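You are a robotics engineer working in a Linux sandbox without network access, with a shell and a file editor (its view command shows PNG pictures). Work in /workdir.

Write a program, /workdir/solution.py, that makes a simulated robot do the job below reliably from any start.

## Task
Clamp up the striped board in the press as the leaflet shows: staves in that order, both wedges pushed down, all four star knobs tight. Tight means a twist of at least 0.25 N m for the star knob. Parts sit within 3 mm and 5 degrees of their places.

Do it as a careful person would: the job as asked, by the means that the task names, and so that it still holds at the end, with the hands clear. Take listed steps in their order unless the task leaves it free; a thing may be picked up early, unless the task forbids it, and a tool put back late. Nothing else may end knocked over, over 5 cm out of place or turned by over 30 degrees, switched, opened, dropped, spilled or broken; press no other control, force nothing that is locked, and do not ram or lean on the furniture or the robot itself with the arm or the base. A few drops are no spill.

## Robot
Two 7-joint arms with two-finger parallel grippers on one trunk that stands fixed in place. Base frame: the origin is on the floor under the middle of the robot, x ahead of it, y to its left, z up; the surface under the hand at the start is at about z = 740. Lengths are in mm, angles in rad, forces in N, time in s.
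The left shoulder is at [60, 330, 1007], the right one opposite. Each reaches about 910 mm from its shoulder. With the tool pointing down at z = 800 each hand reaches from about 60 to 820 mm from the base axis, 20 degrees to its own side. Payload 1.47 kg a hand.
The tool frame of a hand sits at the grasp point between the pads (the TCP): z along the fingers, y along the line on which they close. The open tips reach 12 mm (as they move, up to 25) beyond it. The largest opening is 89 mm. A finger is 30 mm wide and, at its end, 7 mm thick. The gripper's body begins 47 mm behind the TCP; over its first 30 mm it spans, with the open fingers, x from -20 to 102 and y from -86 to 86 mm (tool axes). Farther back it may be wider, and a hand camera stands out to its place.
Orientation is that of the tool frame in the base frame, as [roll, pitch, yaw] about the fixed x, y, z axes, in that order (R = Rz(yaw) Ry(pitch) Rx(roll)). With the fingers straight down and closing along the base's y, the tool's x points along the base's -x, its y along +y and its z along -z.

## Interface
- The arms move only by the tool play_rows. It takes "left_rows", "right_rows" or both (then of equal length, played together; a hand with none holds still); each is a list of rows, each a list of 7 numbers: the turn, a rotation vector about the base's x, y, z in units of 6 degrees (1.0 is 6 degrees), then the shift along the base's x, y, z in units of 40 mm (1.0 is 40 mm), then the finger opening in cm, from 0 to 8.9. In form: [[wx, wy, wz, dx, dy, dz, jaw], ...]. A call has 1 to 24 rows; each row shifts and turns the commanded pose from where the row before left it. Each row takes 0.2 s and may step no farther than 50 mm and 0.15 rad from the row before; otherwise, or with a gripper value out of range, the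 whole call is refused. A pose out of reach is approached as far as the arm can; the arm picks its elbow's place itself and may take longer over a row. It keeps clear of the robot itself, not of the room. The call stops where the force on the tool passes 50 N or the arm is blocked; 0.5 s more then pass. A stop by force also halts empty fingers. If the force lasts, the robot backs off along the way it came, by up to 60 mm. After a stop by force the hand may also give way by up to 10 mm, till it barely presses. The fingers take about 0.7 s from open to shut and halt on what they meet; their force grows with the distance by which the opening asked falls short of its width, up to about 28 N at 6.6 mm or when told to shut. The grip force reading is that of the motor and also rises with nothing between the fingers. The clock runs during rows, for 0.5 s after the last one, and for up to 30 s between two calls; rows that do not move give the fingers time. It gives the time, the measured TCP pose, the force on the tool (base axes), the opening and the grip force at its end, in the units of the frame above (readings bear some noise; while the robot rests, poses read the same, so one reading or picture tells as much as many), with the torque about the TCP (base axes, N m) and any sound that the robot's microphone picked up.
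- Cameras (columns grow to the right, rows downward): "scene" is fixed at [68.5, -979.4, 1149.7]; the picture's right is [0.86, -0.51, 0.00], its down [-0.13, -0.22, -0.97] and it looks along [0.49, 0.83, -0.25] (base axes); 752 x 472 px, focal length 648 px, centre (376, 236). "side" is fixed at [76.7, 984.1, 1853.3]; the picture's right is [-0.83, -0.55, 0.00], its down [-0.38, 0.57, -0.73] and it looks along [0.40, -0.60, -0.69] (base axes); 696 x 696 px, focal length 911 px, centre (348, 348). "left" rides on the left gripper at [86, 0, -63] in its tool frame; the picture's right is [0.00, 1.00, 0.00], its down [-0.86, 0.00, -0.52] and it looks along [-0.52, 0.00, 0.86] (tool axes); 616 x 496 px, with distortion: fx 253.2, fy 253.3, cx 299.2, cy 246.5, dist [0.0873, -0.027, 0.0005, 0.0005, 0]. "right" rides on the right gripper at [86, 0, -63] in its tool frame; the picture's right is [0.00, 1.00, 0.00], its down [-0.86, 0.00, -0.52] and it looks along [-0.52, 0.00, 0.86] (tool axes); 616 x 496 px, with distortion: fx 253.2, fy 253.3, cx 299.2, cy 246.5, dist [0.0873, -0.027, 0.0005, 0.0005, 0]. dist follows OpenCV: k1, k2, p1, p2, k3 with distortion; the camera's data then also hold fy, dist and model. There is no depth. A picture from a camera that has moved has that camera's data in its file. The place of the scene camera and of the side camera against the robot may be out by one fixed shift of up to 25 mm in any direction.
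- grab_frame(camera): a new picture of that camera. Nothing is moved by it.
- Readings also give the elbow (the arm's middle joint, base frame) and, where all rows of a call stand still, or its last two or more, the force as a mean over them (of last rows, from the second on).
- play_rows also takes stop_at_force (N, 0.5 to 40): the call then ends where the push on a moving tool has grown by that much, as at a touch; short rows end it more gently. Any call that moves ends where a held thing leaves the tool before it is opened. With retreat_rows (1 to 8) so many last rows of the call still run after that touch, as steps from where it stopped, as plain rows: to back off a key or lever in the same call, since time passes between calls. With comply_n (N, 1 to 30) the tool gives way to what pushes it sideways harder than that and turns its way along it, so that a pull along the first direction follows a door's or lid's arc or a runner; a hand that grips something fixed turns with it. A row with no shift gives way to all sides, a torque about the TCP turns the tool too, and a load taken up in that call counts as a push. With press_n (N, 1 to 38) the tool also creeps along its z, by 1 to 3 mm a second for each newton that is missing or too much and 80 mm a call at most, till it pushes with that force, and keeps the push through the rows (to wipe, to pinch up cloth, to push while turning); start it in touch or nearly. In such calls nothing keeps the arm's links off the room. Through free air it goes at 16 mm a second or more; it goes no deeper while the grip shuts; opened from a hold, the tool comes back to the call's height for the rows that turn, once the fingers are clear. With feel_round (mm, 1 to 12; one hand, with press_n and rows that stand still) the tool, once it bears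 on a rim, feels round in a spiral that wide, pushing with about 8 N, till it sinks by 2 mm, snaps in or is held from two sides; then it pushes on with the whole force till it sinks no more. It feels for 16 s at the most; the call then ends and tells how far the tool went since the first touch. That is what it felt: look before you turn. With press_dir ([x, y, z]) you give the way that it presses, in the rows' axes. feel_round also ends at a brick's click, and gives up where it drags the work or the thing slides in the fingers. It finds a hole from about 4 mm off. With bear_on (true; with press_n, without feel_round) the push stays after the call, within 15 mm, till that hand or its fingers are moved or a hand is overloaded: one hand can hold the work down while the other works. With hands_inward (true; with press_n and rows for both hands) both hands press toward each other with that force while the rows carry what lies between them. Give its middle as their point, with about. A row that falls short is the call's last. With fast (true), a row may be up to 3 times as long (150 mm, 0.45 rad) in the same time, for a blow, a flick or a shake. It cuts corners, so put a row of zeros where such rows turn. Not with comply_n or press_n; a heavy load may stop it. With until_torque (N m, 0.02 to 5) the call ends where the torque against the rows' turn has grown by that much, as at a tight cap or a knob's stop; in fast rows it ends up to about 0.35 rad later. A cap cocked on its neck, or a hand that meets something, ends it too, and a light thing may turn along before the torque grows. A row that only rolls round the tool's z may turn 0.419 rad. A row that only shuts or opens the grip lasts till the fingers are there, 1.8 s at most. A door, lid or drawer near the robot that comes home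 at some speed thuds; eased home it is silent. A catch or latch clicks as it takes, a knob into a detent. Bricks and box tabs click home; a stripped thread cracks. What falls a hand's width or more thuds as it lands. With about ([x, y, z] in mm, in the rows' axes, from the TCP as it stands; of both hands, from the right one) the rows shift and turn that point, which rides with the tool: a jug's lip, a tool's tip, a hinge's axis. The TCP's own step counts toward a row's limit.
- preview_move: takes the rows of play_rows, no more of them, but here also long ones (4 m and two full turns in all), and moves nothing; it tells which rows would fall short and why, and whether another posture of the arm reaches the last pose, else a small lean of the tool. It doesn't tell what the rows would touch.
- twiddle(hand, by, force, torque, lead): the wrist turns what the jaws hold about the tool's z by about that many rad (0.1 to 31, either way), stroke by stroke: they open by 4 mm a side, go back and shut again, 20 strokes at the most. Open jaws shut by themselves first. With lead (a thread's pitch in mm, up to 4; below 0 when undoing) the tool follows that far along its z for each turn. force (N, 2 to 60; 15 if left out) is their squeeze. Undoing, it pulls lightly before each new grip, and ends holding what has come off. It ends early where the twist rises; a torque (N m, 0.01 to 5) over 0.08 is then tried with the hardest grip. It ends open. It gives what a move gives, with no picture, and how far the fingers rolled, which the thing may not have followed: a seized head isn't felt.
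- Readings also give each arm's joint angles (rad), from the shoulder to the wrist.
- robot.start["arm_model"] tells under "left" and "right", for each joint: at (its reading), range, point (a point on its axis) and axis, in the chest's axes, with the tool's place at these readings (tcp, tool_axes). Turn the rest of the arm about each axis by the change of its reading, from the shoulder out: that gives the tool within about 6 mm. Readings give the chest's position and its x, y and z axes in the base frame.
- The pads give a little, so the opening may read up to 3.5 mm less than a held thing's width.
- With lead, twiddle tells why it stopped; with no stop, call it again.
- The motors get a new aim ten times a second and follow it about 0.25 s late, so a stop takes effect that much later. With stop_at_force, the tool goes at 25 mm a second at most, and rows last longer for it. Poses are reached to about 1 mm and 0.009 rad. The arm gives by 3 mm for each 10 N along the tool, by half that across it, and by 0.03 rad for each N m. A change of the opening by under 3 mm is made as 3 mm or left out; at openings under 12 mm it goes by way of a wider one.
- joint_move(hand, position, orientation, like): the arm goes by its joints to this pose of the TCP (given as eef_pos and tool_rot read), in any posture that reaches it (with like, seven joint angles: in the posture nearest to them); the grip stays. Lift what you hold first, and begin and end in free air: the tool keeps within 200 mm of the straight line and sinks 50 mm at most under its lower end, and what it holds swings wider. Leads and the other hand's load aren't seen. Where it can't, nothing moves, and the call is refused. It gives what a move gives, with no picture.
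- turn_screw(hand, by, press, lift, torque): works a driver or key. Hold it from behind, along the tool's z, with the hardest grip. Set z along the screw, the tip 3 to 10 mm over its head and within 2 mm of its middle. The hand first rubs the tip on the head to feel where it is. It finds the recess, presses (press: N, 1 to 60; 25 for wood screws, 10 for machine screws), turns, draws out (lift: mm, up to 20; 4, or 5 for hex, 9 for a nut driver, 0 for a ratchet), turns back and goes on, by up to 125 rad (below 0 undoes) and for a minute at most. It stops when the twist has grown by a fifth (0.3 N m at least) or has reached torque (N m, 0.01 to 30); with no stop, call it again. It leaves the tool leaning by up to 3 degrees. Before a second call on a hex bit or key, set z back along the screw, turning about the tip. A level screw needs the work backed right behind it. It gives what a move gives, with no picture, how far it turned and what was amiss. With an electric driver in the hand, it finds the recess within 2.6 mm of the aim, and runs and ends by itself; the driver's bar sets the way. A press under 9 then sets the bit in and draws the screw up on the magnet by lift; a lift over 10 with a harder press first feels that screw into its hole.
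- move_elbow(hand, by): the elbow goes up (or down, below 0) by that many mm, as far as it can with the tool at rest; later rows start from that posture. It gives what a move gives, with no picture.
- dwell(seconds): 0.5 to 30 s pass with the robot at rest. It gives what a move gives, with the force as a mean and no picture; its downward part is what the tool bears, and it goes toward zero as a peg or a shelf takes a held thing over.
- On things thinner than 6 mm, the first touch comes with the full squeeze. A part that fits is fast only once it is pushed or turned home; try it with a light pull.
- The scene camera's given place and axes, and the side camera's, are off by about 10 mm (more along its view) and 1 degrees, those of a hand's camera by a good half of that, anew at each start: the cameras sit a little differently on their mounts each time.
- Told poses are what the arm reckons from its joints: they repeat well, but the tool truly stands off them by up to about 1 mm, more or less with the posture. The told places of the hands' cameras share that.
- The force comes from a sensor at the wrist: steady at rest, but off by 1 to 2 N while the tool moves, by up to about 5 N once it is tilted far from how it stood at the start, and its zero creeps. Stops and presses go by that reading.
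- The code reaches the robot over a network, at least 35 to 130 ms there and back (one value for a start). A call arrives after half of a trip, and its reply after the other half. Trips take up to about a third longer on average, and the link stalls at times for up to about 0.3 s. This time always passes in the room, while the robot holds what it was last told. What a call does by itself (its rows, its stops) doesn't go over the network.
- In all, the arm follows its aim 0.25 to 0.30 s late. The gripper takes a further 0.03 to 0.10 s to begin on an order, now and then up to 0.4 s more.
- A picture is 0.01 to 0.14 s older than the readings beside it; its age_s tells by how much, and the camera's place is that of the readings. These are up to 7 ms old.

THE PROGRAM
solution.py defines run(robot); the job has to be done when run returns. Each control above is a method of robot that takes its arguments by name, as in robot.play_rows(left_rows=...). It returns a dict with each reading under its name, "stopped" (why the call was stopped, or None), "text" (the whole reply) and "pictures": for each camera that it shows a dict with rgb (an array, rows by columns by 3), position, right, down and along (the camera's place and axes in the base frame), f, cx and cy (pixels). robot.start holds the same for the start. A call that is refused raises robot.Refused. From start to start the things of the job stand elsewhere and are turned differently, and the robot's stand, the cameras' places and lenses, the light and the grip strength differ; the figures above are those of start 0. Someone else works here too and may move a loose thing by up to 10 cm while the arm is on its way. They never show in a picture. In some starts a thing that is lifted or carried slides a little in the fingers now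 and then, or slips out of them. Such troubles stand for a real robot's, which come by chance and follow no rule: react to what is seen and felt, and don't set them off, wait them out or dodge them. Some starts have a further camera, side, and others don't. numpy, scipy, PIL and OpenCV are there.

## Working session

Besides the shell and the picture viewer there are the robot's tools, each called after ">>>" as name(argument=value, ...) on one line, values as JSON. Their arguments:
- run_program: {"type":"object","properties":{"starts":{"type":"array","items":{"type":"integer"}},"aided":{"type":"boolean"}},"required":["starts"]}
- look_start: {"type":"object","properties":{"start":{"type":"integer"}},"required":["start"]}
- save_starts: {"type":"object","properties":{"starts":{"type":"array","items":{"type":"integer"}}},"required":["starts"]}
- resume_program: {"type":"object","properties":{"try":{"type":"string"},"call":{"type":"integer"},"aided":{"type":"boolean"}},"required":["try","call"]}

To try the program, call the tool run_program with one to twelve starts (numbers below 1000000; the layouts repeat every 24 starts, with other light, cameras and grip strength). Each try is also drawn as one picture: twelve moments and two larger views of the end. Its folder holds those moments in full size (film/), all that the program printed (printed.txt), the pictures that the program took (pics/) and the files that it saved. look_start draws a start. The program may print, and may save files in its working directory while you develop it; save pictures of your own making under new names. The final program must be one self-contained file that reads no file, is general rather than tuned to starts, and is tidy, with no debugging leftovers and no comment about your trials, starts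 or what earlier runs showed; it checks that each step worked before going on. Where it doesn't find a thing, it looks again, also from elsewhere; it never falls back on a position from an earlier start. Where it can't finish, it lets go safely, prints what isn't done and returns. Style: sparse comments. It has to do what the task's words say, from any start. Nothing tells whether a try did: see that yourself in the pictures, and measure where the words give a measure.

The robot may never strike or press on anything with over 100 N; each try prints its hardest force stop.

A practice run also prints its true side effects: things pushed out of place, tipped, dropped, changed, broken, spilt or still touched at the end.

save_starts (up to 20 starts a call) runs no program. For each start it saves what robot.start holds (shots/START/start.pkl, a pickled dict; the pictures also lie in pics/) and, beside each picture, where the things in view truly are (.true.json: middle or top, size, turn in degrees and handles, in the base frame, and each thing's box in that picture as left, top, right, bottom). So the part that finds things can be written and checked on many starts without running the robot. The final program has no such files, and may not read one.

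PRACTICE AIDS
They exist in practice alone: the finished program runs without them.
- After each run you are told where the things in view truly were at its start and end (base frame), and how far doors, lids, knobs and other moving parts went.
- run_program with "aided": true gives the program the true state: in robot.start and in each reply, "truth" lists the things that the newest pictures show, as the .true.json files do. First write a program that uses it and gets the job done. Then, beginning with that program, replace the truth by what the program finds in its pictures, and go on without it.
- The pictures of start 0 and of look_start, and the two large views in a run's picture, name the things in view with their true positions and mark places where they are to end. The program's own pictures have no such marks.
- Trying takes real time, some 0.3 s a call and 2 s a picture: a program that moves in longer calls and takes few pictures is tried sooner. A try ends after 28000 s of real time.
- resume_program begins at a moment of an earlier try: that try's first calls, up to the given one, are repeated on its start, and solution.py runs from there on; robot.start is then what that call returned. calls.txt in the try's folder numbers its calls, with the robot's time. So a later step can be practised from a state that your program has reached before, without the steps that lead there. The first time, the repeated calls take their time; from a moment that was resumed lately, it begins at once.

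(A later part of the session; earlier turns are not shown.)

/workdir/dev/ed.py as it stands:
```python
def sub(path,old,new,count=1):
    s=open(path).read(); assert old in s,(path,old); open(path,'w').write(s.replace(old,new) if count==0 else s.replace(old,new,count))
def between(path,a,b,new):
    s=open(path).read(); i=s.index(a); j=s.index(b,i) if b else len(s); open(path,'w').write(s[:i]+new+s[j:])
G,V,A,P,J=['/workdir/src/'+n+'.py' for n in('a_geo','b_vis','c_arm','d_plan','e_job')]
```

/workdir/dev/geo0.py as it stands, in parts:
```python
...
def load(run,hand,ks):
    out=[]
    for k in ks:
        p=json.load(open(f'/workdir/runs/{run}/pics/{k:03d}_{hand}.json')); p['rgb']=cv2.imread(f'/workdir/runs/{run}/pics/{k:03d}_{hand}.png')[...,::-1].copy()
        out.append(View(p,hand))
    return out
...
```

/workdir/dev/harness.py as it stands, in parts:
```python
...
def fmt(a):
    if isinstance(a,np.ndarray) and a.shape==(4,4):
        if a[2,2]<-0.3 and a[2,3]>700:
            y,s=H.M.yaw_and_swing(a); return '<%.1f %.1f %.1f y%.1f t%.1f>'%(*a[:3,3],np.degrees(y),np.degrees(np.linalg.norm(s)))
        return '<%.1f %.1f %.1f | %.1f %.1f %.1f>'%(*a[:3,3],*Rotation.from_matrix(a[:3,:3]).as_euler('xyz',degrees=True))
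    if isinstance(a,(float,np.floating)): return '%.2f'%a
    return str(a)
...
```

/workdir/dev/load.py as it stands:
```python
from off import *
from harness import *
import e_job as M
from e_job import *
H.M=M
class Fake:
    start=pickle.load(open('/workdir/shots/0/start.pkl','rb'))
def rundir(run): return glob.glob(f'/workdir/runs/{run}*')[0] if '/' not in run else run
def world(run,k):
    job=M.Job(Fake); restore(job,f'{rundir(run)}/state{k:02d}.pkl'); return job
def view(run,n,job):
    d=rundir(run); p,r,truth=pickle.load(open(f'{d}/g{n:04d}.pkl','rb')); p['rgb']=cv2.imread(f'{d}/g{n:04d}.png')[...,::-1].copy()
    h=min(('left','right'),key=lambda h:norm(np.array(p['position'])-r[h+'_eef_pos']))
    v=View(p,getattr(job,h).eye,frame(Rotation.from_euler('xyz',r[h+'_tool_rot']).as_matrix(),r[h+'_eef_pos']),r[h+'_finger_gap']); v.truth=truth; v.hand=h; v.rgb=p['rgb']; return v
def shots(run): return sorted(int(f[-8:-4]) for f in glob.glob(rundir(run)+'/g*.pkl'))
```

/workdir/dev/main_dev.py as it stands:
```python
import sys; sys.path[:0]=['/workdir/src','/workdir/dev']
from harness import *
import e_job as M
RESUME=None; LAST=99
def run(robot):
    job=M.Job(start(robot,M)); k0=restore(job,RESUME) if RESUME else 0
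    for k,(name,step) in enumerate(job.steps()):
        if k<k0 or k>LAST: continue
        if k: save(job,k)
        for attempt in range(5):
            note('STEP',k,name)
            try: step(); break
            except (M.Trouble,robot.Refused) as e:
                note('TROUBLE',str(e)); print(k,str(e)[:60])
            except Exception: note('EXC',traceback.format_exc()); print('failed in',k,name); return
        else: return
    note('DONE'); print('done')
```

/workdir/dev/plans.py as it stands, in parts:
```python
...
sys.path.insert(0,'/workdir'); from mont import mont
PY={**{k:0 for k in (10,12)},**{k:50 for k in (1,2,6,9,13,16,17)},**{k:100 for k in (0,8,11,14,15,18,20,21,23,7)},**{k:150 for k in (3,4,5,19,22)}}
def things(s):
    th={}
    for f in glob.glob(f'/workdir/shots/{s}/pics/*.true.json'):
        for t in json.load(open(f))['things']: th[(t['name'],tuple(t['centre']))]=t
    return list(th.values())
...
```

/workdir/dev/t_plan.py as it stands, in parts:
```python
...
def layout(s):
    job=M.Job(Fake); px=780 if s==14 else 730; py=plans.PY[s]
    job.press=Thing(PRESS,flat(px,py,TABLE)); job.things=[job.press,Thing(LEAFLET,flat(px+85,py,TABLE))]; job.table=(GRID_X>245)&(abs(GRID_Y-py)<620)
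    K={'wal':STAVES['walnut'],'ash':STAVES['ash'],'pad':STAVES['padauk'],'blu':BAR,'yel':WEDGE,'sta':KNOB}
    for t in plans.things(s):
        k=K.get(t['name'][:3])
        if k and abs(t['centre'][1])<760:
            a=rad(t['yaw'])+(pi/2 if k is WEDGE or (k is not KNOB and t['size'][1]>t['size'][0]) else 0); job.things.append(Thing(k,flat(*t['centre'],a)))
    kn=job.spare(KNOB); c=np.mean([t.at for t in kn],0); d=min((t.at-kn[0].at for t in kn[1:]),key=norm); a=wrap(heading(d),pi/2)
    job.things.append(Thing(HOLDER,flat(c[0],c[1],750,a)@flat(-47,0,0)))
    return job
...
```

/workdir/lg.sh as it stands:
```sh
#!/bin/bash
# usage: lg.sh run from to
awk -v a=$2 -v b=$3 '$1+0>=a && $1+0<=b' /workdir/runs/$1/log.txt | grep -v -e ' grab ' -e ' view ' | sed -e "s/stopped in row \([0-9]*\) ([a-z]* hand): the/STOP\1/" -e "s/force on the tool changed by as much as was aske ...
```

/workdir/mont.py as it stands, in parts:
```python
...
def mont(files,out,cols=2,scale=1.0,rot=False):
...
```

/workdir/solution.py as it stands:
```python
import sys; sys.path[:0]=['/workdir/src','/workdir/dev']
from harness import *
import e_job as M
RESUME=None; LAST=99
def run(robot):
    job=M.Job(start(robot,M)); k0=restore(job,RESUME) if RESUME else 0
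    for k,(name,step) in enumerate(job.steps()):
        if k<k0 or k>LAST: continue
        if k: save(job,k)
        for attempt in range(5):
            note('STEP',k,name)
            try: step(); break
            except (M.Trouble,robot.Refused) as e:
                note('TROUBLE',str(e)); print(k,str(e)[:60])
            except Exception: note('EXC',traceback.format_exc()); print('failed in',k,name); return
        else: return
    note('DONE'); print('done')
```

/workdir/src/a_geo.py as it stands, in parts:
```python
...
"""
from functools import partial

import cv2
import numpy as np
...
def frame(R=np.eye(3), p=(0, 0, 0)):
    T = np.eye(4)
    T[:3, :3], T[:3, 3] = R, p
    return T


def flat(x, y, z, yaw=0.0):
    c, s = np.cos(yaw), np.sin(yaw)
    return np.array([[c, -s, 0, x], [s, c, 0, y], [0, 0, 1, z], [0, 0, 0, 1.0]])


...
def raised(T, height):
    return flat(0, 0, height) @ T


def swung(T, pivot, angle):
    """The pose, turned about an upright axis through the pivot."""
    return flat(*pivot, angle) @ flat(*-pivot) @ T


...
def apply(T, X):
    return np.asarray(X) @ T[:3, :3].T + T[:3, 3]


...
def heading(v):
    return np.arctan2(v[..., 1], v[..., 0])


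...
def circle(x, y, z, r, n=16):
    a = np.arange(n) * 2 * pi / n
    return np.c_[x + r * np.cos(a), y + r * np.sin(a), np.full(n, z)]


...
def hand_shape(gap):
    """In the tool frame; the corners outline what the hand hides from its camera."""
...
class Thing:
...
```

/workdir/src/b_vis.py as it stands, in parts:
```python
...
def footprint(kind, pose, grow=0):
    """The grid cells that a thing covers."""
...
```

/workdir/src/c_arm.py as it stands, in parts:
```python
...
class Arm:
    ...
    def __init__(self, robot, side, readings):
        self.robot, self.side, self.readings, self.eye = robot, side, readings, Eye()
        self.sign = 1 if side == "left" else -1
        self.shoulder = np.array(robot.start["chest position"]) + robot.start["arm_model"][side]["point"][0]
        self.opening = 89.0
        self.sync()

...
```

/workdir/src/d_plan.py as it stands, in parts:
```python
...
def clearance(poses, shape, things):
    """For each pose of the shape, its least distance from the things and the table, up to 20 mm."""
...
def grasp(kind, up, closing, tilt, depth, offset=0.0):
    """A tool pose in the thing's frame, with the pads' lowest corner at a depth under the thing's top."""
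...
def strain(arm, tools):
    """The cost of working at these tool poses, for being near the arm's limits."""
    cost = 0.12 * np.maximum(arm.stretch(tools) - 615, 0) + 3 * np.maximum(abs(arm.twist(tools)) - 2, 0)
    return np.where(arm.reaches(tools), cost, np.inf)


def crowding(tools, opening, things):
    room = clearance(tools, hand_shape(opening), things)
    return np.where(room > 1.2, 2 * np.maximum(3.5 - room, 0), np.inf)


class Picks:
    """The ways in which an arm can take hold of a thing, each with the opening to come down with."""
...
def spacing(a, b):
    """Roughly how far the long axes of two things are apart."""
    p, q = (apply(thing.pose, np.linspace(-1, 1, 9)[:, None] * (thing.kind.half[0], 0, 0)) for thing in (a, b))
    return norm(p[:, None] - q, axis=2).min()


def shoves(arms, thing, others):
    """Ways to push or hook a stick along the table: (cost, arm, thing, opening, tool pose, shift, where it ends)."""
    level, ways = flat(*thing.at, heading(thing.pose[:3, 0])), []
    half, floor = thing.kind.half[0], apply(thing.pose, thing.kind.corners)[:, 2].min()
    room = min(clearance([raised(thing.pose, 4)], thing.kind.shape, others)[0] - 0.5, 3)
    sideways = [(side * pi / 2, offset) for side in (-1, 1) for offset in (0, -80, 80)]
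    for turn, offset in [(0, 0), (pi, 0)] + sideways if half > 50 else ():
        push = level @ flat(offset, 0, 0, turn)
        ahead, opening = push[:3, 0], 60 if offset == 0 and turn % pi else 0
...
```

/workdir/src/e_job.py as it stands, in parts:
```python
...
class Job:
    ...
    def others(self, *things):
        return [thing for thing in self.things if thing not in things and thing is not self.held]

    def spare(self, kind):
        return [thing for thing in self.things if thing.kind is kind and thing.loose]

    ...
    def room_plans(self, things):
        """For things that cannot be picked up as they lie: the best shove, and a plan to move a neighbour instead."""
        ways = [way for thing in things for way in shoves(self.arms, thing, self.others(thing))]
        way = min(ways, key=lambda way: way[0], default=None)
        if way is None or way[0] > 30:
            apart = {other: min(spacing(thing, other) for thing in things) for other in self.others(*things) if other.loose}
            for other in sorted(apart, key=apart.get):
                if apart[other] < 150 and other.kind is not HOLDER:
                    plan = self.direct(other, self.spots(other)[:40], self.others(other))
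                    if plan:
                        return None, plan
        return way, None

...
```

```bash
cd /workdir/dev; python - <<'E'
from load import *
for f in sorted(glob.glob('/workdir/runs/008*/world.pkl')):
    w=pickle.load(open(f,'rb')); print(f[14:25],[fmt(p) for n,p in w if n in('press','leaflet')])
for r in ('011_start5','011_start16','011_start2','011_start21'):
    j=world(r,1); print(r,[fmt(t.pose) for t in j.things if t.kind in (PRESS,LEAFLET)])
import t_plan
j=world('011_start5',1)
im=np.full(GRID_X.shape+(3,),200,np.uint8); im[~j.table]=120
for t in j.things: im[footprint(t.kind,t.pose)]={'press':(110,150,180),'leaflet':(255,255,255),'ash':(200,255,255),'walnut':(40,60,90),'padauk':(50,70,200),'bar':(200,110,40),'wedge':(0,210,240),'knob':(0,0,0),'holder':(130,190,220)}[t.kind.name]
cv2.imwrite('/workdir/tmp/a.png',im[::-1,::-1])
E
```

```text
008_start30 ['<730.2 49.7 740.0 | 0.0 0.0 0.0>', '<870.3 16.8 740.0 | 0.0 0.0 -0.9>']
008_start31 ['<729.7 48.9 740.0 | 0.0 0.0 -0.3>', '<842.9 25.4 740.0 | 0.0 0.0 0.2>']
008_start33 ['<730.3 48.6 740.0 | 0.0 0.0 -0.4>', '<827.7 -36.5 740.0 | 0.0 0.0 4.5>']
008_start34 ['<729.9 0.1 740.0 | 0.0 0.0 0.2>', '<827.1 -100.9 740.0 | 0.0 0.0 -3.3>']
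008_start35 ['<730.7 100.7 740.0 | 0.0 0.0 -0.1>', '<866.9 76.2 740.0 | 0.0 0.0 -0.6>']
008_start37 ['<730.5 50.3 740.0 | 0.0 0.0 0.1>', '<863.2 70.9 740.0 | 0.0 0.0 -1.6>']
008_start38 ['<780.7 101.6 740.0 | 0.0 0.0 0.5>', '<879.1 60.4 740.0 | 0.0 0.0 4.9>']
008_start42 ['<730.4 99.9 740.0 | 0.0 0.0 0.0>', '<813.5 168.8 740.0 | 0.0 0.0 2.7>']
011_start5 ['<730.0 150.5 740.0 | 0.0 0.0 0.1>', '<854.6 149.8 740.0 | 0.0 0.0 1.6>']
011_start16 ['<730.5 50.2 740.0 | 0.0 0.0 0.1>', '<858.7 52.2 740.0 | 0.0 0.0 -0.1>']
011_start2 ['<730.5 100.0 740.0 | 0.0 0.0 0.0>', '<826.7 156.2 740.0 | 0.0 0.0 -2.0>']
011_start21 ['<730.5 100.0 740.0 | 0.0 0.0 0.0>', '<826.7 156.2 740.0 | 0.0 0.0 -2.0>']
```

View /workdir/tmp/a.png

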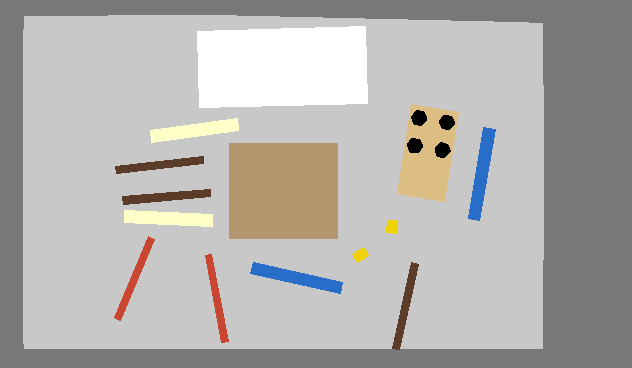

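```bash
cd /workdir/dev; python - <<'E'
from ed import *
sub('load.py',"def rundir(run): return glob.glob(f'/workdir/runs/{run}*')[0] if","def rundir(run): return sorted(glob.glob(f'/workdir/runs/{run}*'))[0] if")
between(P,'def shoves(',None,'''def shove_starts(thing, push, opening):
    """Tool poses, with their costs, from which the fingers move a stick along the x axis of push."""
    up, backs, starts = np.eye(3)[2], np.arange(6, 180, 2), []
    for closing in circle(0, 0, 0, 1, 4)[1::2] if opening else circle(0, 0, 0, 1, 4):
        for tilt in TILTS[::2]:
            G = grasp(thing.kind, up, closing, tilt, 17)
            tools = np.array([push @ flat(-back, 0, 0) @ G for back in backs])
            starts.append((tools[np.argmax(clearance(tools, hand_shape(opening), [thing]) > 4)], 3 * tilt))
    return starts


def prospect(arms, thing, others):
    """The cost of picking a stick up where it lies, or else a measure of how near it can be drawn."""
    costs = np.concatenate([Picks(arm, thing, others).costs for arm in arms])
    if len(costs):
        return costs.min()
    towards = min(((arm.shoulder - thing.at) * (1, 1, 0) for arm in arms), key=norm)
    poses = [frame(p=towards / norm(towards) * d + (0, 0, 4)) @ thing.pose for d in range(10, 130, 10)]
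    return 10 + (norm(towards) - 8 * np.cumprod(clearance(poses, thing.kind.shape, others) > 2).sum()) / 25


def shoves(arms, thing, others):
    """Ways to push or hook a stick along the table: (cost, arm, thing, opening, tool pose, shift, where it ends)."""
    level, half, ways = flat(*thing.at, heading(thing.pose[:3, 0])), thing.kind.half[0], []
    room = min(clearance([raised(thing.pose, 4)], thing.kind.shape, others)[0] - 0.5, 3)
    sideways = [(side * pi / 2, offset, 0 if offset else 60) for side in (-1, 1) for offset in (0, -80, 80)]
    for turn, offset, opening in [(0, 0, 0), (pi, 0, 0)] + sideways if half > 50 else ():
        push = level @ flat(offset, 0, 0, turn)
        ahead, starts = push[:3, 0], shove_starts(thing, push, opening)
        for distance in (30, 50, 70, 90, 120) + (150,) * (opening > 0):
            if offset:
                pivot = apply(level, (-np.sign(offset) * half / 2, 0, 0))
                pose = swung(thing.pose, pivot, np.sign(offset * turn) * np.arctan(distance / (abs(offset) + half / 2)))
            else:
                pose = frame(p=distance * ahead) @ thing.pose
            if clearance([raised(pose, 4)], thing.kind.shape, others)[0] < room or pose[0, 3] < 340:
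                break
            shift, options = (distance + 4) * ahead, [(np.inf, None, None)]
            for arm in arms:
                for start, cost in starts:
                    path = np.array([frame(p=shift * t) @ start for t in np.linspace(0, 1, 5)])
                    cost += strain(arm, path).max()
                    if np.isfinite(cost):
                        options.append((cost + crowding(path, opening, others).max(), arm, start))
            cost, arm, start = min(options, key=lambda option: option[0])
            if np.isfinite(cost):
                cost += prospect(arms, Thing(thing.kind, pose), others) + distance / 50 + abs(offset) / 60
                ways.append((cost, arm, thing, opening, start, shift, pose))
    return ways
''')
sub(J,'''        if way is None or way[0] > 30:
            apart = {other: min(spacing(thing, other) for thing in things) for other in self.others(*things) if other.loose}
            for other in sorted(apart, key=apart.get):
                if apart[other] < 150 and other.kind is not HOLDER:
''','''        if way is None or way[0] > 30:
            apart = {other: min(spacing(thing, other) for thing in things) for other in self.others(*things) if other.loose}
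            for other in sorted(apart, key=apart.get):
                if apart[other] < (60 if other.kind is KNOB else 120) and other.kind is not HOLDER:
''')
sub('plans.py','(1,2,6,9,13,16,17)','(1,2,6,9,13,16,7)'); sub('plans.py','23,7)','23,17)')
sub('t_plan.py',"    kn=job.spare(KNOB);","""    L=job.things[1]; L.pose=flat(px+125,py,TABLE)
    while min(clearance([raised(t.pose,20)],t.kind.shape,[L])[0] for t in job.things[2:] if t.at[1]>py)<15 and L.at[1]>py-120: L.pose[1,3]-=10
    kn=job.spare(KNOB);""")
E
(python t_plan.py 5 15 10 0 3 4 12 > ../tmp/a.txt 2>&1 & python t_plan.py 17 19 13 7 6 20 23 > ../tmp/b.txt 2>&1; wait); cat ../tmp/a.txt ../tmp/b.txt | grep -v -e arcs -e wedge | cut -c1-150
```

```text
L 5 18
   SHOVE ash 6.3 [793. 372.] 0 <813.7 455.7 773.9 y8.0 t25.0> [-73.3 -10.3] turn 27 2.8s
L 15 18
   MOVE ash [752. 380. 751.] 2.0s
   SHOVE padauk 3.9 [814. 381.] 60 <838.1 381.0 773.9 y0.0 t25.0> [-74.  -0.] turn 0 5.1s
L 10 18
   SHOVE walnut 44.5 [900. 337.] 60 <866.9 334.7 771.6 y4.0 t55.0> [33.9  2.4] turn 0 1.7s
   SHOVE walnut 49.2 [929.9 339.1] 0 <887.2 416.3 771.6 y4.0 t55.0> [33.9  2.4] turn 13 1.1s
   walnut NONE [array([941.9, 338.6, 751. ])]
L 0 18
   SHOVE ash 7.5 [863. 462.] 60 <897.8 462.6 771.6 y1.0 t55.0> [-124.    -2.2] turn 0 5.8s
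L 3 18
   SHOVE ash 13.6 [886. 529.] 0 <906.4 444.2 771.6 y-10.0 t55.0> [-122.1   21.5] turn 42 2.5s
L 4 18
   SHOVE ash 3.2 [780. 416.] 60 <812.5 424.1 773.1 y14.0 t16.0> [-33.   -8.2] turn 0 5.4s
L 12 18
   SHOVE walnut 33.3 [622. 154.] 0 <482.2 149.1 774.0 y2.0 t25.0> [34.   1.2] turn 0 3.2s
   SHOVE walnut 38.0 [652. 155.] 0 <511.0 150.1 773.2 y2.0 t45.0> [34.   1.2] turn 0 2.4s
   walnut NONE [array([682. , 156.1, 751. ])]
L 17 18
   SHOVE ash 7.8 [843. 421.] 0 <828.7 505.7 774.0 y31.0 t35.0> [-46.3 -27.8] turn 20 3.7s
L 19 18
   SHOVE ash 10.1 [878. 474.] 60 <912.7 471.0 771.6 y-5.0 t55.0> [-153.4   13.4] turn 0 4.0s
L 13 18
   SHOVE ash 4.8 [821. 435.] 60 <852.3 432.8 774.0 y-4.0 t35.0> [-93.8   6.6] turn 0 6.1s
   SHOVE bar 10.7 [ 850. -305.] 0 <878.2 -386.0 773.2 y-2.0 t45.0> [-74.    2.6] turn 27 4.7s
L 7 18
   SHOVE ash 6.0 [857. 372.] 60 <887.1 379.5 773.2 y14.0 t45.0> [-120.3  -30. ] turn 0 5.1s
L 6 18
   SHOVE ash 3.9 [809. 313.] 60 <841.0 310.2 773.9 y-5.0 t25.0> [-73.7   6.4] turn 0 5.8s
L 20 18
   SHOVE ash 4.7 [815. 466.] 60 <842.7 480.7 774.0 y28.0 t35.0> [-65.3 -34.7] turn 0 6.7s
L 23 18
   SHOVE ash 6.1 [838. 470.] 60 <868.1 462.5 773.2 y-14.0 t45.0> [-120.3   30. ] turn 0 5.4s
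```

```bash
cd /workdir/dev; python - <<'E'
from ed import *
sub(P,'''        for tilt in TILTS[::2]:
            G = grasp(thing.kind, up, closing, tilt, 17)
''','''        for tilt, depth in product(TILTS[::2], (17, 11)):
            G = grasp(thing.kind, up, closing, tilt, depth + 3 * (opening > 0) * (depth < 17))
''')
sub(P,"> 4)], 3 * tilt))","> 4)], 3 * tilt + 1.5 * (depth < 17)))")
sub(G,"from functools import partial\n","from functools import partial\nfrom itertools import product\n")
import pickle,numpy as np
s=pickle.load(open('/workdir/shots/0/start.pkl','rb')); m=s['arm_model']['left']; print(np.array(m['point']).round(1)); print(np.array(m['axis']).round(2)); print(m['range'],m['at'],m['tcp'])
E
(python t_plan.py 10 3 > ../tmp/a.txt 2>&1 & python t_plan.py 12 19 > ../tmp/b.txt 2>&1; wait); cat ../tmp/a.txt ../tmp/b.txt | grep -v -e arcs -e wedge | cut -c1-150
```

```text
[[ 60.  330.    0. ]
 [ 60.  330.    0. ]
 [ -1.4 282.2 282.5]
 [ 34.7 317.7 296.3]
 [287.  561.9 288. ]
 [287.  561.9 288. ]
 [341.9 614.4 191. ]]
[[ 0.    0.   -1.  ]
 [-0.61  0.79  0.  ]
 [ 0.21  0.16 -0.96]
 [-0.7   0.72 -0.03]
 [-0.7  -0.67  0.24]
 [-0.69  0.72  0.  ]
 [-0.   -0.    1.  ]]
[[-3.05433, 3.05433], [-2.02458, 2.05949], [-3.05433, 3.05433], [-0.05236, 3.15905], [-3.05433, 3.05433], [-1.65806, 3.10669], [-3.05433, 3.05433]] [-0.66165, -0.26878, -0.11205, 2.08427, -0.03072, 1.32418, 2.37853] [342.0, 614.5, 41.2]
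L 10 18
   SHOVE walnut 11.4 [900. 337.] 60 <925.8 338.8 774.6 y4.0 t55.0> [-153.6  -10.7] turn 0 5.2s
L 3 18
   SHOVE ash 13.6 [886. 529.] 0 <906.4 444.2 771.6 y-10.0 t55.0> [-122.1   21.5] turn 42 3.4s
L 12 18
   SHOVE walnut 9.3 [622. 154.] 0 <742.9 158.2 779.2 y2.0 t45.0> [-74.   -2.6] turn 0 6.2s
   walnut right False 18.9 <492.1 149.5 769.0 y-178.0 t0.0> 38.0 <430.0 60.0 75 3.1s
L 19 18
   SHOVE ash 10.1 [878. 474.] 60 <912.7 471.0 771.6 y-5.0 t55.0> [-153.4   13.4] turn 0 5.4s
```

```bash
cd /workdir; sed "s#RESUME=None#RESUME='/workdir/runs/013_start16/state13.pkl'#" dev/main_dev.py > solution.py
```

```text
(no output)
```

>>> resume_program(try="013_start16", call=378, aided=true)

```text
start 16: the program ran to its end; ended at 2175 s after 963 calls; force stops 0; side effects: none; picture: runs/015_start16/film.png
truly, at the start (base frame, mm): walnut stave middle [706.0, 350.0, 751.0], turned -90.0 degrees; ash stave middle [780.0, 284.0, 751.0], turned 105.0 degrees; padauk stave middle [525.0, 314.0, 751.0], turned -102.0 degrees; walnut stave middle [660.0, 356.0, 751.0], turned 93.0 degrees; padauk stave middle [426.0, 338.0, 751.0], turned -102.0 degrees; ash stave middle [604.0, 350.0, 751.0], turned -90.0 degrees; walnut stave middle [618.0, -485.0, 751.0], turned 5.0 degrees; yellow wedge middle [812.0, -168.0, 765.0], turned 168.0 degrees; blue clamping bar middle [432.0, -46.0, 751.0], turned 156.0 degrees; yellow wedge middle [511.0, -297.0, 765.0], turned -46.0 degrees; blue clamping bar middle [630.0, -189.0, 751.0], turned -104.0 degrees; star knob middle [709.0, -289.0, 771.0], turned -90.0 degrees; star knob middle [709.0, -359.0, 771.0], turned -90.0 degrees; star knob middle [779.0, -289.0, 771.0], turned -90.0 degrees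; star knob middle [779.0, -359.0, 771.0], turned -90.0 degrees; cell cover middle [440.0, -860.0, 751.0], turned -90.0 degrees
truly, at the end (base frame, mm): walnut stave middle [657.0, 50.0, 769.0], turned -90.0 degrees; ash stave middle [617.0, 50.0, 769.0], turned 90.0 degrees; padauk stave middle [674.0, 50.0, 769.0], turned -90.0 degrees; walnut stave middle [721.0, 50.0, 769.0], turned 90.0 degrees; padauk stave middle [640.0, 50.0, 769.0], turned -90.0 degrees; ash stave middle [697.0, 51.0, 769.0], turned -90.0 degrees; walnut stave middle [593.0, 51.0, 769.0], turned 90.0 degrees; yellow wedge middle [568.0, 93.0, 784.0], turned -90.0 degrees; blue clamping bar middle [648.0, 145.0, 791.0], turned 90.0 degrees; yellow wedge middle [568.0, 9.0, 784.0], turned -90.0 degrees; blue clamping bar middle [647.0, -44.0, 791.0], turned -90.0 degrees; star knob middle [549.0, -45.0, 813.0], turned -68.0 degrees; star knob middle [549.0, 145.0, 814.0], turned -56.0 degrees; star knob middle [745.0, -45.0, 813.0], turned -117.0 degrees; star knob middle [779.0, -359.0, 771.0], turned -90.0 degrees; knob holder middle [696.0, -324.0, 755.0], turned -90.0 degrees
21 no knob was found
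21 no knob could be picked up
21 no knob could be picked up
21 no knob could be picked up
21 no knob could be picked up
```

```bash
cd /workdir; ./lg.sh 015_start16 378 2000 | grep -v '^ *[0-9]* [0-9.]* \. ' | grep -v -e settle -e travel -e update| cut -c1-150
```

```text
 378 0.0 STEP 13 put on a front knob
 378 0.0 plan right knob True 0.22 <709.5 -289.9 771.0 | 0.0 0.0 29.3> <709.5 -289.9 788.2 y109.3 t0.0> 58.00 <549.8 -45.3 828.0 | 0.0 0.0 0.1>
 383 586.0 found knob 0.75 <712.6 -380.3 751.0 | 0.0 0.0 27.4>
 383 586.0 found knob 0.70 <779.3 -359.0 771.0 | 0.0 0.0 26.7>
 390 595.3 gap 36.80 38.00
 395 601.0 hold 0.71 <-0.5 -0.9 -0.0 | 0.0 0.0 -1.5> 0.77 <-0.3 0.0 0.4 | 1.4 -0.3 -0.0> 
 395 601.0 local press 0.89 318.50 <-0.2 0.3 0.0 | 0.0 0.0 0.0>
 397 604.6 lower [ 0.2 -0.7 8.2]
 400 608.6 lower [0.9 0.2 8.8]
 402 611.7 lower [-0.4 0.2 8.7]
 404 614.8 lower [ 0.5 -0.4 8.9]
 409 621.3 lower [0.4 0.3 2.2]
 409 621.3 started <-181.3 -95.6 80.2 | -0.3 0.1 58.6>
 413 624.4 knob 0.66 <-181.4 -95.4 80.3 | 0.0 0.0 3.2> 80.30
 413 624.4 STEP 14 run it down
 413 624.4 arc right 4.71 <549.8 -45.3 841.5 y165.2 t0.0>
 420 636.8 stroke 4.71 0.00 79.36
 425 647.8 stroke 4.71 0.00 78.42
 430 658.4 stroke 4.71 0.04 77.49
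 435 669.4 stroke 4.71 0.00 76.55
 440 680.8 stroke 4.71 0.03 75.61
 445 691.6 stroke 4.71 0.04 74.67
 450 702.3 stroke 4.40 0.00 73.80
 453 704.4 knob 0.79 <-181.1 -94.9 73.6 | 0.0 0.0 -12.4> 73.80
 453 704.4 STEP 15 put on a back knob
 453 704.4 plan right knob True 1.75 <779.4 -289.2 771.0 | 0.0 0.0 29.3> <776.1 -289.7 790.8 y9.3 t12.0> 58.00 <745.8 -44.8 828.0 | 0.0 0.0 0.1>
 461 716.8 gap 36.80 38.00
 466 722.3 hold 0.75 <-0.4 0.4 -0.0 | 0.0 0.0 58.9> 0.77 <-0.5 0.4 -0.5 | -0.4 -1.0 -0.0> 
 466 722.3 local press 0.91 234.44 <-0.1 -0.2 0.0 | 0.0 0.0 0.1>
 471 729.2 lower [-0.5 -0.6 2.7]
 471 729.2 started <14.6 -95.7 80.7 | 0.1 -0.0 109.1>
 475 732.3 knob 0.73 <15.1 -95.4 81.1 | 0.0 0.0 49.7> 80.30
 475 732.3 STEP 16 run it down
 475 732.3 arc right 2.09 <745.3 -48.8 843.0 y82.6 t16.0>
 481 742.9 stroke 2.09 0.04 79.88
 486 750.4 stroke 2.09 0.04 79.47
 491 757.9 stroke 2.09 0.03 79.05
 496 765.2 stroke 2.09 0.08 78.63
 501 774.2 stroke 2.09 0.06 78.22
 506 781.9 stroke 2.09 0.08 77.80
 511 789.3 stroke 2.09 0.02 77.38
 516 797.0 stroke 2.09 0.07 76.97
 521 804.6 stroke 2.09 0.08 76.55
 526 811.6 stroke 2.09 0.02 76.13
 531 819.8 stroke 2.09 0.06 75.72
 536 826.9 stroke 2.09 0.05 75.30
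 541 834.9 stroke 2.09 0.09 74.88
 546 843.1 stroke 2.09 0.10 74.47
 551 850.6 stroke 2.09 0.06 74.05
 556 858.6 stroke 2.09 0.09 73.63
 561 866.0 stroke 2.09 0.06 73.22
 566 876.7 stroke 2.09 0.10 72.80
 576 888.4 stroke 0.61 0.27 72.68
 579 890.5 knob 0.76 <15.2 -95.4 73.7 | 0.0 0.0 63.4> 72.68
 579 890.5 STEP 17 tighten the front knob
 579 890.5 arc right 4.71 <549.8 -45.3 835.0 y165.2 t0.0>
 587 913.1 stroke 4.71 0.22 72.86
 607 935.5 stroke 0.75 0.57 72.71
 610 937.6 knob 0.69 <-181.4 -95.3 72.7 | 0.0 0.0 53.6> 72.71
 610 937.6 STEP 18 tighten the back knob
 610 937.6 arc right 2.09 <745.3 -48.8 835.4 y82.6 t16.0>
 618 948.8 stroke 0.11 0.48 72.66
 621 950.9 knob 0.75 <15.2 -95.1 73.9 | 0.0 0.0 2.7> 72.66
 621 950.9 STEP 19 put on a front knob
 621 950.9 plan right knob True -0.56 <709.7 -359.8 771.0 | 0.0 0.0 30.0> <709.7 -359.8 788.2 y50.0 t0.0> 58.00 <549.3 144.7 828.0 | 0.0 0.0 0.1>
 630 963.6 gap 36.80 38.00
 636 973.7 hold 0.76 <-1.0 -0.2 0.0 | 0.0 0.0 56.1> 0.78 <-0.7 -0.2 0.1 | 0.2 -0.7 -0.0> 
 636 973.7 local press 0.77 348.00 <0.3 0.4 0.0 | 0.0 0.0 0.1>
 639 978.8 lower [ 0.8 -0.3 2.4]
 639 978.8 started <-180.2 94.7 80.4 | 0.1 -0.2 -163.9>
 643 981.9 knob 0.78 <-181.1 94.6 80.3 | 0.0 0.0 19.1> 80.30
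 643 981.9 STEP 20 run it down
 643 981.9 arc right 4.71 <549.3 144.7 841.5 y179.1 t0.0>
 652 995.8 stroke 4.71 0.01 79.36
 657 1006.2 stroke 4.71 0.01 78.42
 662 1017.3 stroke 4.71 0.02 77.49
 667 1028.5 stroke 4.71 0.01 76.55
 672 1039.3 stroke 4.71 0.02 75.61
 677 1050.5 stroke 4.71 0.06 74.67
 682 1060.9 stroke 4.40 0.03 73.80
 685 1063.0 knob 0.84 <-180.7 95.1 74.1 | 0.0 0.0 3.7> 73.80
 685 1063.0 STEP 21 put on a back knob
 705 1094.3 TROUBLE no knob was found
 705 1094.3 STEP 21 put on a back knob
 714 1106.6 found knob 0.65 <528.6 -93.4 751.0 | 0.0 0.0 -0.4>
 714 1106.6 plan left knob True 0.95 <528.6 -93.4 751.0 | 0.0 0.0 -0.4> <529.6 -91.7 770.0 y-120.4 t8.0> 58.00 <745.3 145.2 828.0 | 0.0 0.0 0.1>
 727 1130.7 found knob 0.64 <528.1 -94.1 751.0 | 0.0 0.0 -1.1>
 727 1130.7 plan left knob True 0.74 <528.1 -94.1 751.0 | 0.0 0.0 -1.1> <529.1 -92.4 770.0 y-121.1 t8.0> 58.00 <745.3 145.2 828.0 | 0.0 0.0 0.1>
 741 1154.0 found knob 0.64 <529.5 -93.4 751.0 | 0.0 0.0 0.4>
 741 1154.0 plan left knob True 1.19 <529.5 -93.4 751.0 | 0.0 0.0 0.4> <529.9 -92.5 769.2 y-109.6 t4.0> 58.00 <745.3 145.2 828.0 | 0.0 0.0 0.1>
 754 1175.6 found knob 0.65 <528.8 -93.6 751.0 | 0.0 0.0 -0.1>
 754 1175.6 plan left knob True 0.74 <528.8 -93.6 751.0 | 0.0 0.0 -0.1> <529.8 -91.9 770.0 y-120.1 t8.0> 58.00 <745.3 145.2 828.0 | 0.0 0.0 0.1>
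 767 1197.9 found knob 0.60 <529.3 -93.7 751.0 | 0.0 0.0 0.5>
 767 1197.9 plan left knob True 0.99 <529.3 -93.7 751.0 | 0.0 0.0 0.5> <530.3 -92.0 770.0 y-119.5 t8.0> 58.00 <745.3 145.2 828.0 | 0.0 0.0 0.1>
 781 1221.8 found knob 0.62 <529.4 -93.6 751.0 | 0.0 0.0 -0.0>
 781 1221.8 plan left knob True 1.19 <529.4 -93.6 751.0 | 0.0 0.0 -0.0> <530.0 -92.9 769.2 y-130.0 t4.0> 58.00 <745.3 145.2 828.0 | 0.0 0.0 0.1>
 794 1246.4 found knob 0.63 <528.2 -94.0 751.0 | 0.0 0.0 -1.0>
 794 1246.4 plan left knob True 0.74 <528.2 -94.0 751.0 | 0.0 0.0 -1.0> <529.2 -92.3 770.0 y-121.0 t8.0> 58.00 <745.3 145.2 828.0 | 0.0 0.0 0.1>
 807 1269.2 found knob 0.62 <527.9 -93.9 751.0 | 0.0 0.0 -0.6>
 807 1269.2 plan left knob True 0.74 <527.9 -93.9 751.0 | 0.0 0.0 -0.6> <528.9 -92.2 770.0 y-120.6 t8.0> 58.00 <745.3 145.2 828.0 | 0.0 0.0 0.1>
 821 1292.6 found knob 0.63 <529.0 -93.2 751.0 | 0.0 0.0 -0.2>
 821 1292.6 plan left knob True 1.19 <529.0 -93.2 751.0 | 0.0 0.0 -0.2> <529.3 -92.3 769.2 y-110.2 t4.0> 58.00 <745.3 145.2 828.0 | 0.0 0.0 0.1>
 834 1314.7 found knob 0.58 <526.0 -91.7 751.0 | 0.0 0.0 -3.4>
 834 1314.7 plan left knob True 1.19 <526.0 -91.7 751.0 | 0.0 0.0 -3.4> <526.6 -91.0 769.2 y-133.4 t4.0> 58.00 <745.3 145.2 828.0 | 0.0 0.0 0.1>
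 847 1337.8 found knob 0.64 <528.4 -93.9 751.0 | 0.0 0.0 -0.2>
 847 1337.8 plan left knob True 0.74 <528.4 -93.9 751.0 | 0.0 0.0 -0.2> <529.4 -92.2 770.0 y-120.2 t8.0> 58.00 <745.3 145.2 828.0 | 0.0 0.0 0.1>
 860 1360.2 found knob 0.64 <528.4 -93.5 751.0 | 0.0 0.0 -0.6>
 860 1360.2 plan left knob True 0.75 <528.4 -93.5 751.0 | 0.0 0.0 -0.6> <529.4 -91.8 770.0 y-120.6 t8.0> 58.00 <745.3 145.2 828.0 | 0.0 0.0 0.1>
 863 1367.4 TROUBLE no knob could be picked up
 863 1367.4 STEP 21 put on a back knob
 873 1382.5 found knob 0.62 <528.2 -94.2 751.0 | 0.0 0.0 -0.8>
 873 1382.5 plan left knob True 0.74 <528.2 -94.2 751.0 | 0.0 0.0 -0.8> <529.3 -92.5 770.0 y-120.8 t8.0> 58.00 <745.3 145.2 828.0 | 0.0 0.0 0.1>
 887 1406.5 found knob 0.60 <528.8 -93.4 751.0 | 0.0 0.0 -0.5>
 887 1406.5 plan left knob True 1.19 <528.8 -93.4 751.0 | 0.0 0.0 -0.5> <529.3 -92.6 769.2 y-120.5 t4.0> 58.00 <745.3 145.2 828.0 | 0.0 0.0 0.1>
 900 1429.0 found knob 0.66 <531.5 -92.7 751.0 | 0.0 0.0 43.9>
 900 1429.0 plan left knob True 1.19 <531.5 -92.7 751.0 | 0.0 0.0 43.9> <531.9 -91.9 769.2 y-116.1 t4.0> 58.00 <745.3 145.2 828.0 | 0.0 0.0 0.1>
 913 1451.1 found knob 0.63 <528.7 -93.5 751.0 | 0.0 0.0 -1.0>
 913 1451.1 plan left knob True 1.19 <528.7 -93.5 751.0 | 0.0 0.0 -1.0> <529.2 -92.7 769.2 y-121.0 t4.0> 58.00 <745.3 145.2 828.0 | 0.0 0.0 0.1>
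 927 1475.0 found knob 0.64 <529.5 -93.6 751.0 | 0.0 0.0 -0.5>
 927 1475.0 plan left knob True 1.19 <529.5 -93.6 751.0 | 0.0 0.0 -0.5> <529.9 -92.8 769.2 y-120.5 t4.0> 58.00 <745.3 145.2 828.0 | 0.0 0.0 0.1>
 940 1497.5 found knob 0.62 <528.9 -93.5 751.0 | 0.0 0.0 -0.0>
 940 1497.5 plan left knob True 0.87 <528.9 -93.5 751.0 | 0.0 0.0 -0.0> <529.9 -91.8 770.0 y-120.0 t8.0> 58.00 <745.3 145.2 828.0 | 0.0 0.0 0.1>
 953 1519.9 found knob 0.59 <526.8 -92.0 751.0 | 0.0 0.0 -4.5>
 953 1519.9 plan left knob True 1.19 <526.8 -92.0 751.0 | 0.0 0.0 -4.5> <527.2 -91.2 769.2 y-114.5 t4.0> 58.00 <745.3 145.2 828.0 | 0.0 0.0 0.1>
 966 1542.0 found knob 0.62 <529.0 -93.7 751.0 | 0.0 0.0 -0.5>
 966 1542.0 plan left knob True 0.98 <529.0 -93.7 751.0 | 0.0 0.0 -0.5> <530.0 -92.0 770.0 y-120.5 t8.0> 58.00 <745.3 145.2 828.0 | 0.0 0.0 0.1>
 979 1564.6 found knob 0.63 <529.1 -94.1 751.0 | 0.0 0.0 0.2>
 979 1564.6 plan left knob True 0.74 <529.1 -94.1 751.0 | 0.0 0.0 0.2> <530.1 -92.4 770.0 y-119.8 t8.0> 58.00 <745.3 145.2 828.0 | 0.0 0.0 0.1>
 992 1586.9 found knob 0.63 <528.9 -94.3 751.0 | 0.0 0.0 0.0>
 992 1586.9 plan left knob True 0.74 <528.9 -94.3 751.0 | 0.0 0.0 0.0> <529.9 -92.6 770.0 y-120.0 t8.0> 58.00 <745.3 145.2 828.0 | 0.0 0.0 0.1>
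1005 1609.1 found knob 0.55 <525.6 -94.1 751.0 | 0.0 0.0 42.0>
1005 1609.1 plan left knob True 0.74 <525.6 -94.1 751.0 | 0.0 0.0 42.0> <526.5 -92.4 770.0 y-118.0 t8.0> 58.00 <745.3 145.2 828.0 | 0.0 0.0 0.1>
1020 1633.4 found knob 0.59 <529.4 -93.7 751.0 | 0.0 0.0 0.1>
1020 1633.4 plan left knob True 1.04 <529.4 -93.7 751.0 | 0.0 0.0 0.1> <530.4 -92.0 770.0 y-119.9 t8.0> 58.00 <745.3 145.2 828.0 | 0.0 0.0 0.1>
1023 1640.3 TROUBLE no knob could be picked up
1023 1640.3 STEP 21 put on a back knob
1033 1655.2 found knob 0.64 <529.8 -93.6 751.0 | 0.0 0.0 -0.7>
1033 1655.2 plan left knob True 1.19 <529.8 -93.6 751.0 | 0.0 0.0 -0.7> <530.3 -92.8 769.2 y-120.7 t4.0> 58.00 <745.3 145.2 828.0 | 0.0 0.0 0.1>
1046 1677.0 found knob 0.64 <528.8 -93.9 751.0 | 0.0 0.0 0.4>
1046 1677.0 plan left knob True 0.74 <528.8 -93.9 751.0 | 0.0 0.0 0.4> <529.8 -92.2 770.0 y-119.6 t8.0> 58.00 <745.3 145.2 828.0 | 0.0 0.0 0.1>
1059 1699.1 found knob 0.59 <528.7 -93.8 751.0 | 0.0 0.0 -0.2>
1059 1699.1 plan left knob True 0.74 <528.7 -93.8 751.0 | 0.0 0.0 -0.2> <529.7 -92.1 770.0 y-120.2 t8.0> 58.00 <745.3 145.2 828.0 | 0.0 0.0 0.1>
1072 1721.2 found knob 0.67 <529.0 -93.9 751.0 | 0.0 0.0 -0.6>
1072 1721.2 plan left knob True 0.74 <529.0 -93.9 751.0 | 0.0 0.0 -0.6> <530.0 -92.2 770.0 y-120.6 t8.0> 58.00 <745.3 145.2 828.0 | 0.0 0.0 0.1>
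1086 1744.2 found knob 0.62 <526.5 -92.2 751.0 | 0.0 0.0 -3.8>
1086 1744.2 plan left knob True 1.19 <526.5 -92.2 751.0 | 0.0 0.0 -3.8> <526.9 -91.3 769.2 y-113.8 t4.0> 58.00 <745.3 145.2 828.0 | 0.0 0.0 0.1>
1100 1767.1 found knob 0.59 <528.7 -93.7 751.0 | 0.0 0.0 0.2>
1100 1767.1 plan left knob True 0.74 <528.7 -93.7 751.0 | 0.0 0.0 0.2> <529.6 -92.0 770.0 y-119.8 t8.0> 58.00 <745.3 145.2 828.0 | 0.0 0.0 0.1>
1113 1789.2 found knob 0.64 <529.3 -93.5 751.0 | 0.0 0.0 -0.3>
1113 1789.2 plan left knob True 1.19 <529.3 -93.5 751.0 | 0.0 0.0 -0.3> <529.6 -92.6 769.2 y-110.3 t4.0> 58.00 <745.3 145.2 828.0 | 0.0 0.0 0.1>
1126 1810.5 found knob 0.63 <528.9 -93.3 751.0 | 0.0 0.0 -0.5>
1126 1810.5 plan left knob True 1.19 <528.9 -93.3 751.0 | 0.0 0.0 -0.5> <529.2 -92.4 769.2 y-110.5 t4.0> 58.00 <745.3 145.2 828.0 | 0.0 0.0 0.1>
1139 1832.0 found knob 0.61 <528.4 -93.3 751.0 | 0.0 0.0 -0.7>
1139 1832.0 plan left knob True 1.19 <528.4 -93.3 751.0 | 0.0 0.0 -0.7> <528.7 -92.4 769.2 y-110.7 t4.0> 58.00 <745.3 145.2 828.0 | 0.0 0.0 0.1>
1152 1853.5 found knob 0.58 <531.0 -93.2 751.0 | 0.0 0.0 42.3>
1152 1853.5 plan left knob True 1.19 <531.0 -93.2 751.0 | 0.0 0.0 42.3> <531.6 -92.5 769.2 y-127.7 t4.0> 58.00 <745.3 145.2 828.0 | 0.0 0.0 0.1>
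1165 1875.8 found knob 0.62 <528.4 -93.5 751.0 | 0.0 0.0 0.2>
1165 1875.8 plan left knob True 0.74 <528.4 -93.5 751.0 | 0.0 0.0 0.2> <529.4 -91.8 770.0 y-119.8 t8.0> 58.00 <745.3 145.2 828.0 | 0.0 0.0 0.1>
1179 1899.1 found knob 0.63 <529.3 -93.2 751.0 | 0.0 0.0 -1.0>
1179 1899.1 plan left knob True 1.19 <529.3 -93.2 751.0 | 0.0 0.0 -1.0> <529.9 -92.5 769.2 y-131.0 t4.0> 58.00 <745.3 145.2 828.0 | 0.0 0.0 0.1>
1182 1906.5 TROUBLE no knob could be picked up
1182 1906.5 STEP 21 put on a back knob
1192 1922.0 found knob 0.63 <529.0 -93.9 751.0 | 0.0 0.0 -0.2>
1192 1922.0 plan left knob True 0.74 <529.0 -93.9 751.0 | 0.0 0.0 -0.2> <530.0 -92.2 770.0 y-120.2 t8.0> 58.00 <745.3 145.2 828.0 | 0.0 0.0 0.1>
1205 1944.0 found knob 0.59 <524.4 -91.1 751.0 | 0.0 0.0 -1.4>
1205 1944.0 plan left knob True 1.14 <524.4 -91.1 751.0 | 0.0 0.0 -1.4> <525.5 -89.5 770.0 y-121.4 t8.0> 58.00 <745.3 145.2 828.0 | 0.0 0.0 0.1>
1218 1965.8 found knob 0.61 <528.9 -93.8 751.0 | 0.0 0.0 0.1>
1218 1965.8 plan left knob True 0.74 <528.9 -93.8 751.0 | 0.0 0.0 0.1> <529.9 -92.1 770.0 y-119.9 t8.0> 58.00 <745.3 145.2 828.0 | 0.0 0.0 0.1>
1232 1989.2 found knob 0.60 <529.0 -93.8 751.0 | 0.0 0.0 -0.2>
1232 1989.2 plan left knob True 0.74 <529.0 -93.8 751.0 | 0.0 0.0 -0.2> <530.0 -92.1 770.0 y-120.2 t8.0> 58.00 <745.3 145.2 828.0 | 0.0 0.0 0.1>
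1245 2011.4 found knob 0.63 <531.7 -92.7 751.0 | 0.0 0.0 43.2>
1245 2011.4 plan left knob True 1.19 <531.7 -92.7 751.0 | 0.0 0.0 43.2> <532.2 -92.0 769.2 y-126.8 t4.0> 58.00 <745.3 145.2 828.0 | 0.0 0.0 0.1>
1258 2033.6 found knob 0.60 <528.8 -93.5 751.0 | 0.0 0.0 0.2>
1258 2033.6 plan left knob True 0.74 <528.8 -93.5 751.0 | 0.0 0.0 0.2> <529.8 -91.8 770.0 y-119.8 t8.0> 58.00 <745.3 145.2 828.0 | 0.0 0.0 0.1>
1271 2055.4 found knob 0.62 <528.0 -93.8 751.0 | 0.0 0.0 -0.6>
1271 2055.4 plan left knob True 0.74 <528.0 -93.8 751.0 | 0.0 0.0 -0.6> <529.0 -92.1 770.0 y-120.6 t8.0> 58.00 <745.3 145.2 828.0 | 0.0 0.0 0.1>
1285 2078.4 found knob 0.57 <523.9 -91.6 751.0 | 0.0 0.0 -1.6>
1285 2078.4 plan left knob True 0.74 <523.9 -91.6 751.0 | 0.0 0.0 -1.6> <525.0 -89.9 770.0 y-121.6 t8.0> 58.00 <745.3 145.2 828.0 | 0.0 0.0 0.1>
1298 2100.2 found knob 0.50 <525.8 -93.8 751.0 | 0.0 0.0 42.0>
1298 2100.2 plan left knob True 0.74 <525.8 -93.8 751.0 | 0.0 0.0 42.0> <526.7 -92.1 770.0 y-118.0 t8.0> 58.00 <745.3 145.2 828.0 | 0.0 0.0 0.1>
1311 2122.1 found knob 0.58 <525.9 -92.5 751.0 | 0.0 0.0 -4.2>
1311 2122.1 plan left knob True 1.19 <525.9 -92.5 751.0 | 0.0 0.0 -4.2> <526.4 -91.8 769.2 y-124.2 t4.0> 58.00 <745.3 145.2 828.0 | 0.0 0.0 0.1>
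1324 2144.2 found knob 0.59 <526.2 -92.7 751.0 | 0.0 0.0 -4.4>
1324 2144.2 plan left knob True 1.19 <526.2 -92.7 751.0 | 0.0 0.0 -4.4> <526.5 -91.9 769.2 y-114.4 t4.0> 58.00 <745.3 145.2 828.0 | 0.0 0.0 0.1>
1338 2167.2 found knob 0.59 <526.6 -92.2 751.0 | 0.0 0.0 -4.3>
1338 2167.2 plan left knob True 1.19 <526.6 -92.2 751.0 | 0.0 0.0 -4.3> <527.3 -91.6 769.2 y-134.3 t4.0> 58.00 <745.3 145.2 828.0 | 0.0 0.0 0.1>
1341 2174.7 TROUBLE no knob could be picked up
```

```bash
cd /workdir; ./lg.sh 015_start16 378 720 | grep -e update -e found | cut -c1-120 | head -24; cd dev; python - <<'E'
from load import *
r='015_start16'; j=world(r,21); S=shots(r); print(S[:26]); print([(t.kind.name,t.at.round()) for t in j.things if t.kind in (KNOB,HOLDER)])
ims=[]
for n in (383,457,625,711,714):
    n=min(S,key=lambda m:abs(m-n)); v=view(r,n,j); ims.append(v.rgb[...,::-1].copy()); cv2.putText(ims[-1],str(n),(5,20),0,0.7,(255,0,255),2)
for n in S:
    if 686<n<706: v=view(r,n,j); ims.append(v.rgb[...,::-1].copy()); cv2.putText(ims[-1],str(n),(5,20),0,0.7,(255,0,255),2)
mont(ims[:9],'/workdir/tmp/a.png',3,0.9)
E
```

```text
 383 586.0 update holder 0.81 <696.6 -324.0 750.0 | 0.0 0.0 0.1> [-1.2 0.1 0. ]
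 383 586.0 update knob 0.79 <709.0 -289.3 771.0 | 0.0 0.0 30.9> [-0.5 0.6 0. ]
 383 586.0 update knob 0.80 <779.4 -289.2 771.0 | 0.0 0.0 29.3> [-0.2 0.6 0. ]
 383 586.0 update knob 0.73 <709.0 -359.2 771.0 | 0.0 0.0 29.0> [ 1.4 -3.4 0. ]
 383 586.0 found knob 0.75 <712.6 -380.3 751.0 | 0.0 0.0 27.4>
 383 586.0 found knob 0.70 <779.3 -359.0 771.0 | 0.0 0.0 26.7>
 457 710.6 update holder 0.85 <697.4 -324.6 750.0 | 0.0 0.0 0.2> [ 0.7 -0.6 0. ]
 457 710.6 update knob 0.83 <779.5 -289.4 771.0 | 0.0 0.0 30.2> [ 0.1 -0.2 0. ]
 457 710.6 update knob 0.77 <709.7 -359.8 771.0 | 0.0 0.0 30.0> [ 0.6 -0.6 0. ]
 624 955.1 update holder 0.90 <696.7 -324.0 750.0 | 0.0 0.0 0.2> [-0.7 0.6 0. ]
 624 955.1 update knob 0.82 <708.9 -359.2 771.0 | 0.0 0.0 30.9> [-0.7 0.6 0. ]
 624 955.1 update knob 0.38 <714.4 -375.1 751.0 | 0.0 0.0 32.3> [1.8 5.2 0. ]
 705 1094.3 TROUBLE no knob was found
 714 1106.6 found knob 0.65 <528.6 -93.4 751.0 | 0.0 0.0 -0.4>
 717 1115.4 update knob 0.00 <528.6 -93.4 751.0 | 0.0 0.0 -0.4> [0. 0. 0.]
[383, 395, 413, 453, 457, 466, 475, 579, 610, 621, 624, 636, 643, 685, 688, 692, 695, 699, 702, 705, 708, 711, 714, 717, 721, 724]
[('holder', array([ 697., -324.,  750.])), ('knob', array([550., -45., 813.])), ('knob', array([746., -45., 813.])), ('knob', array([549., 145., 814.]))]
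```

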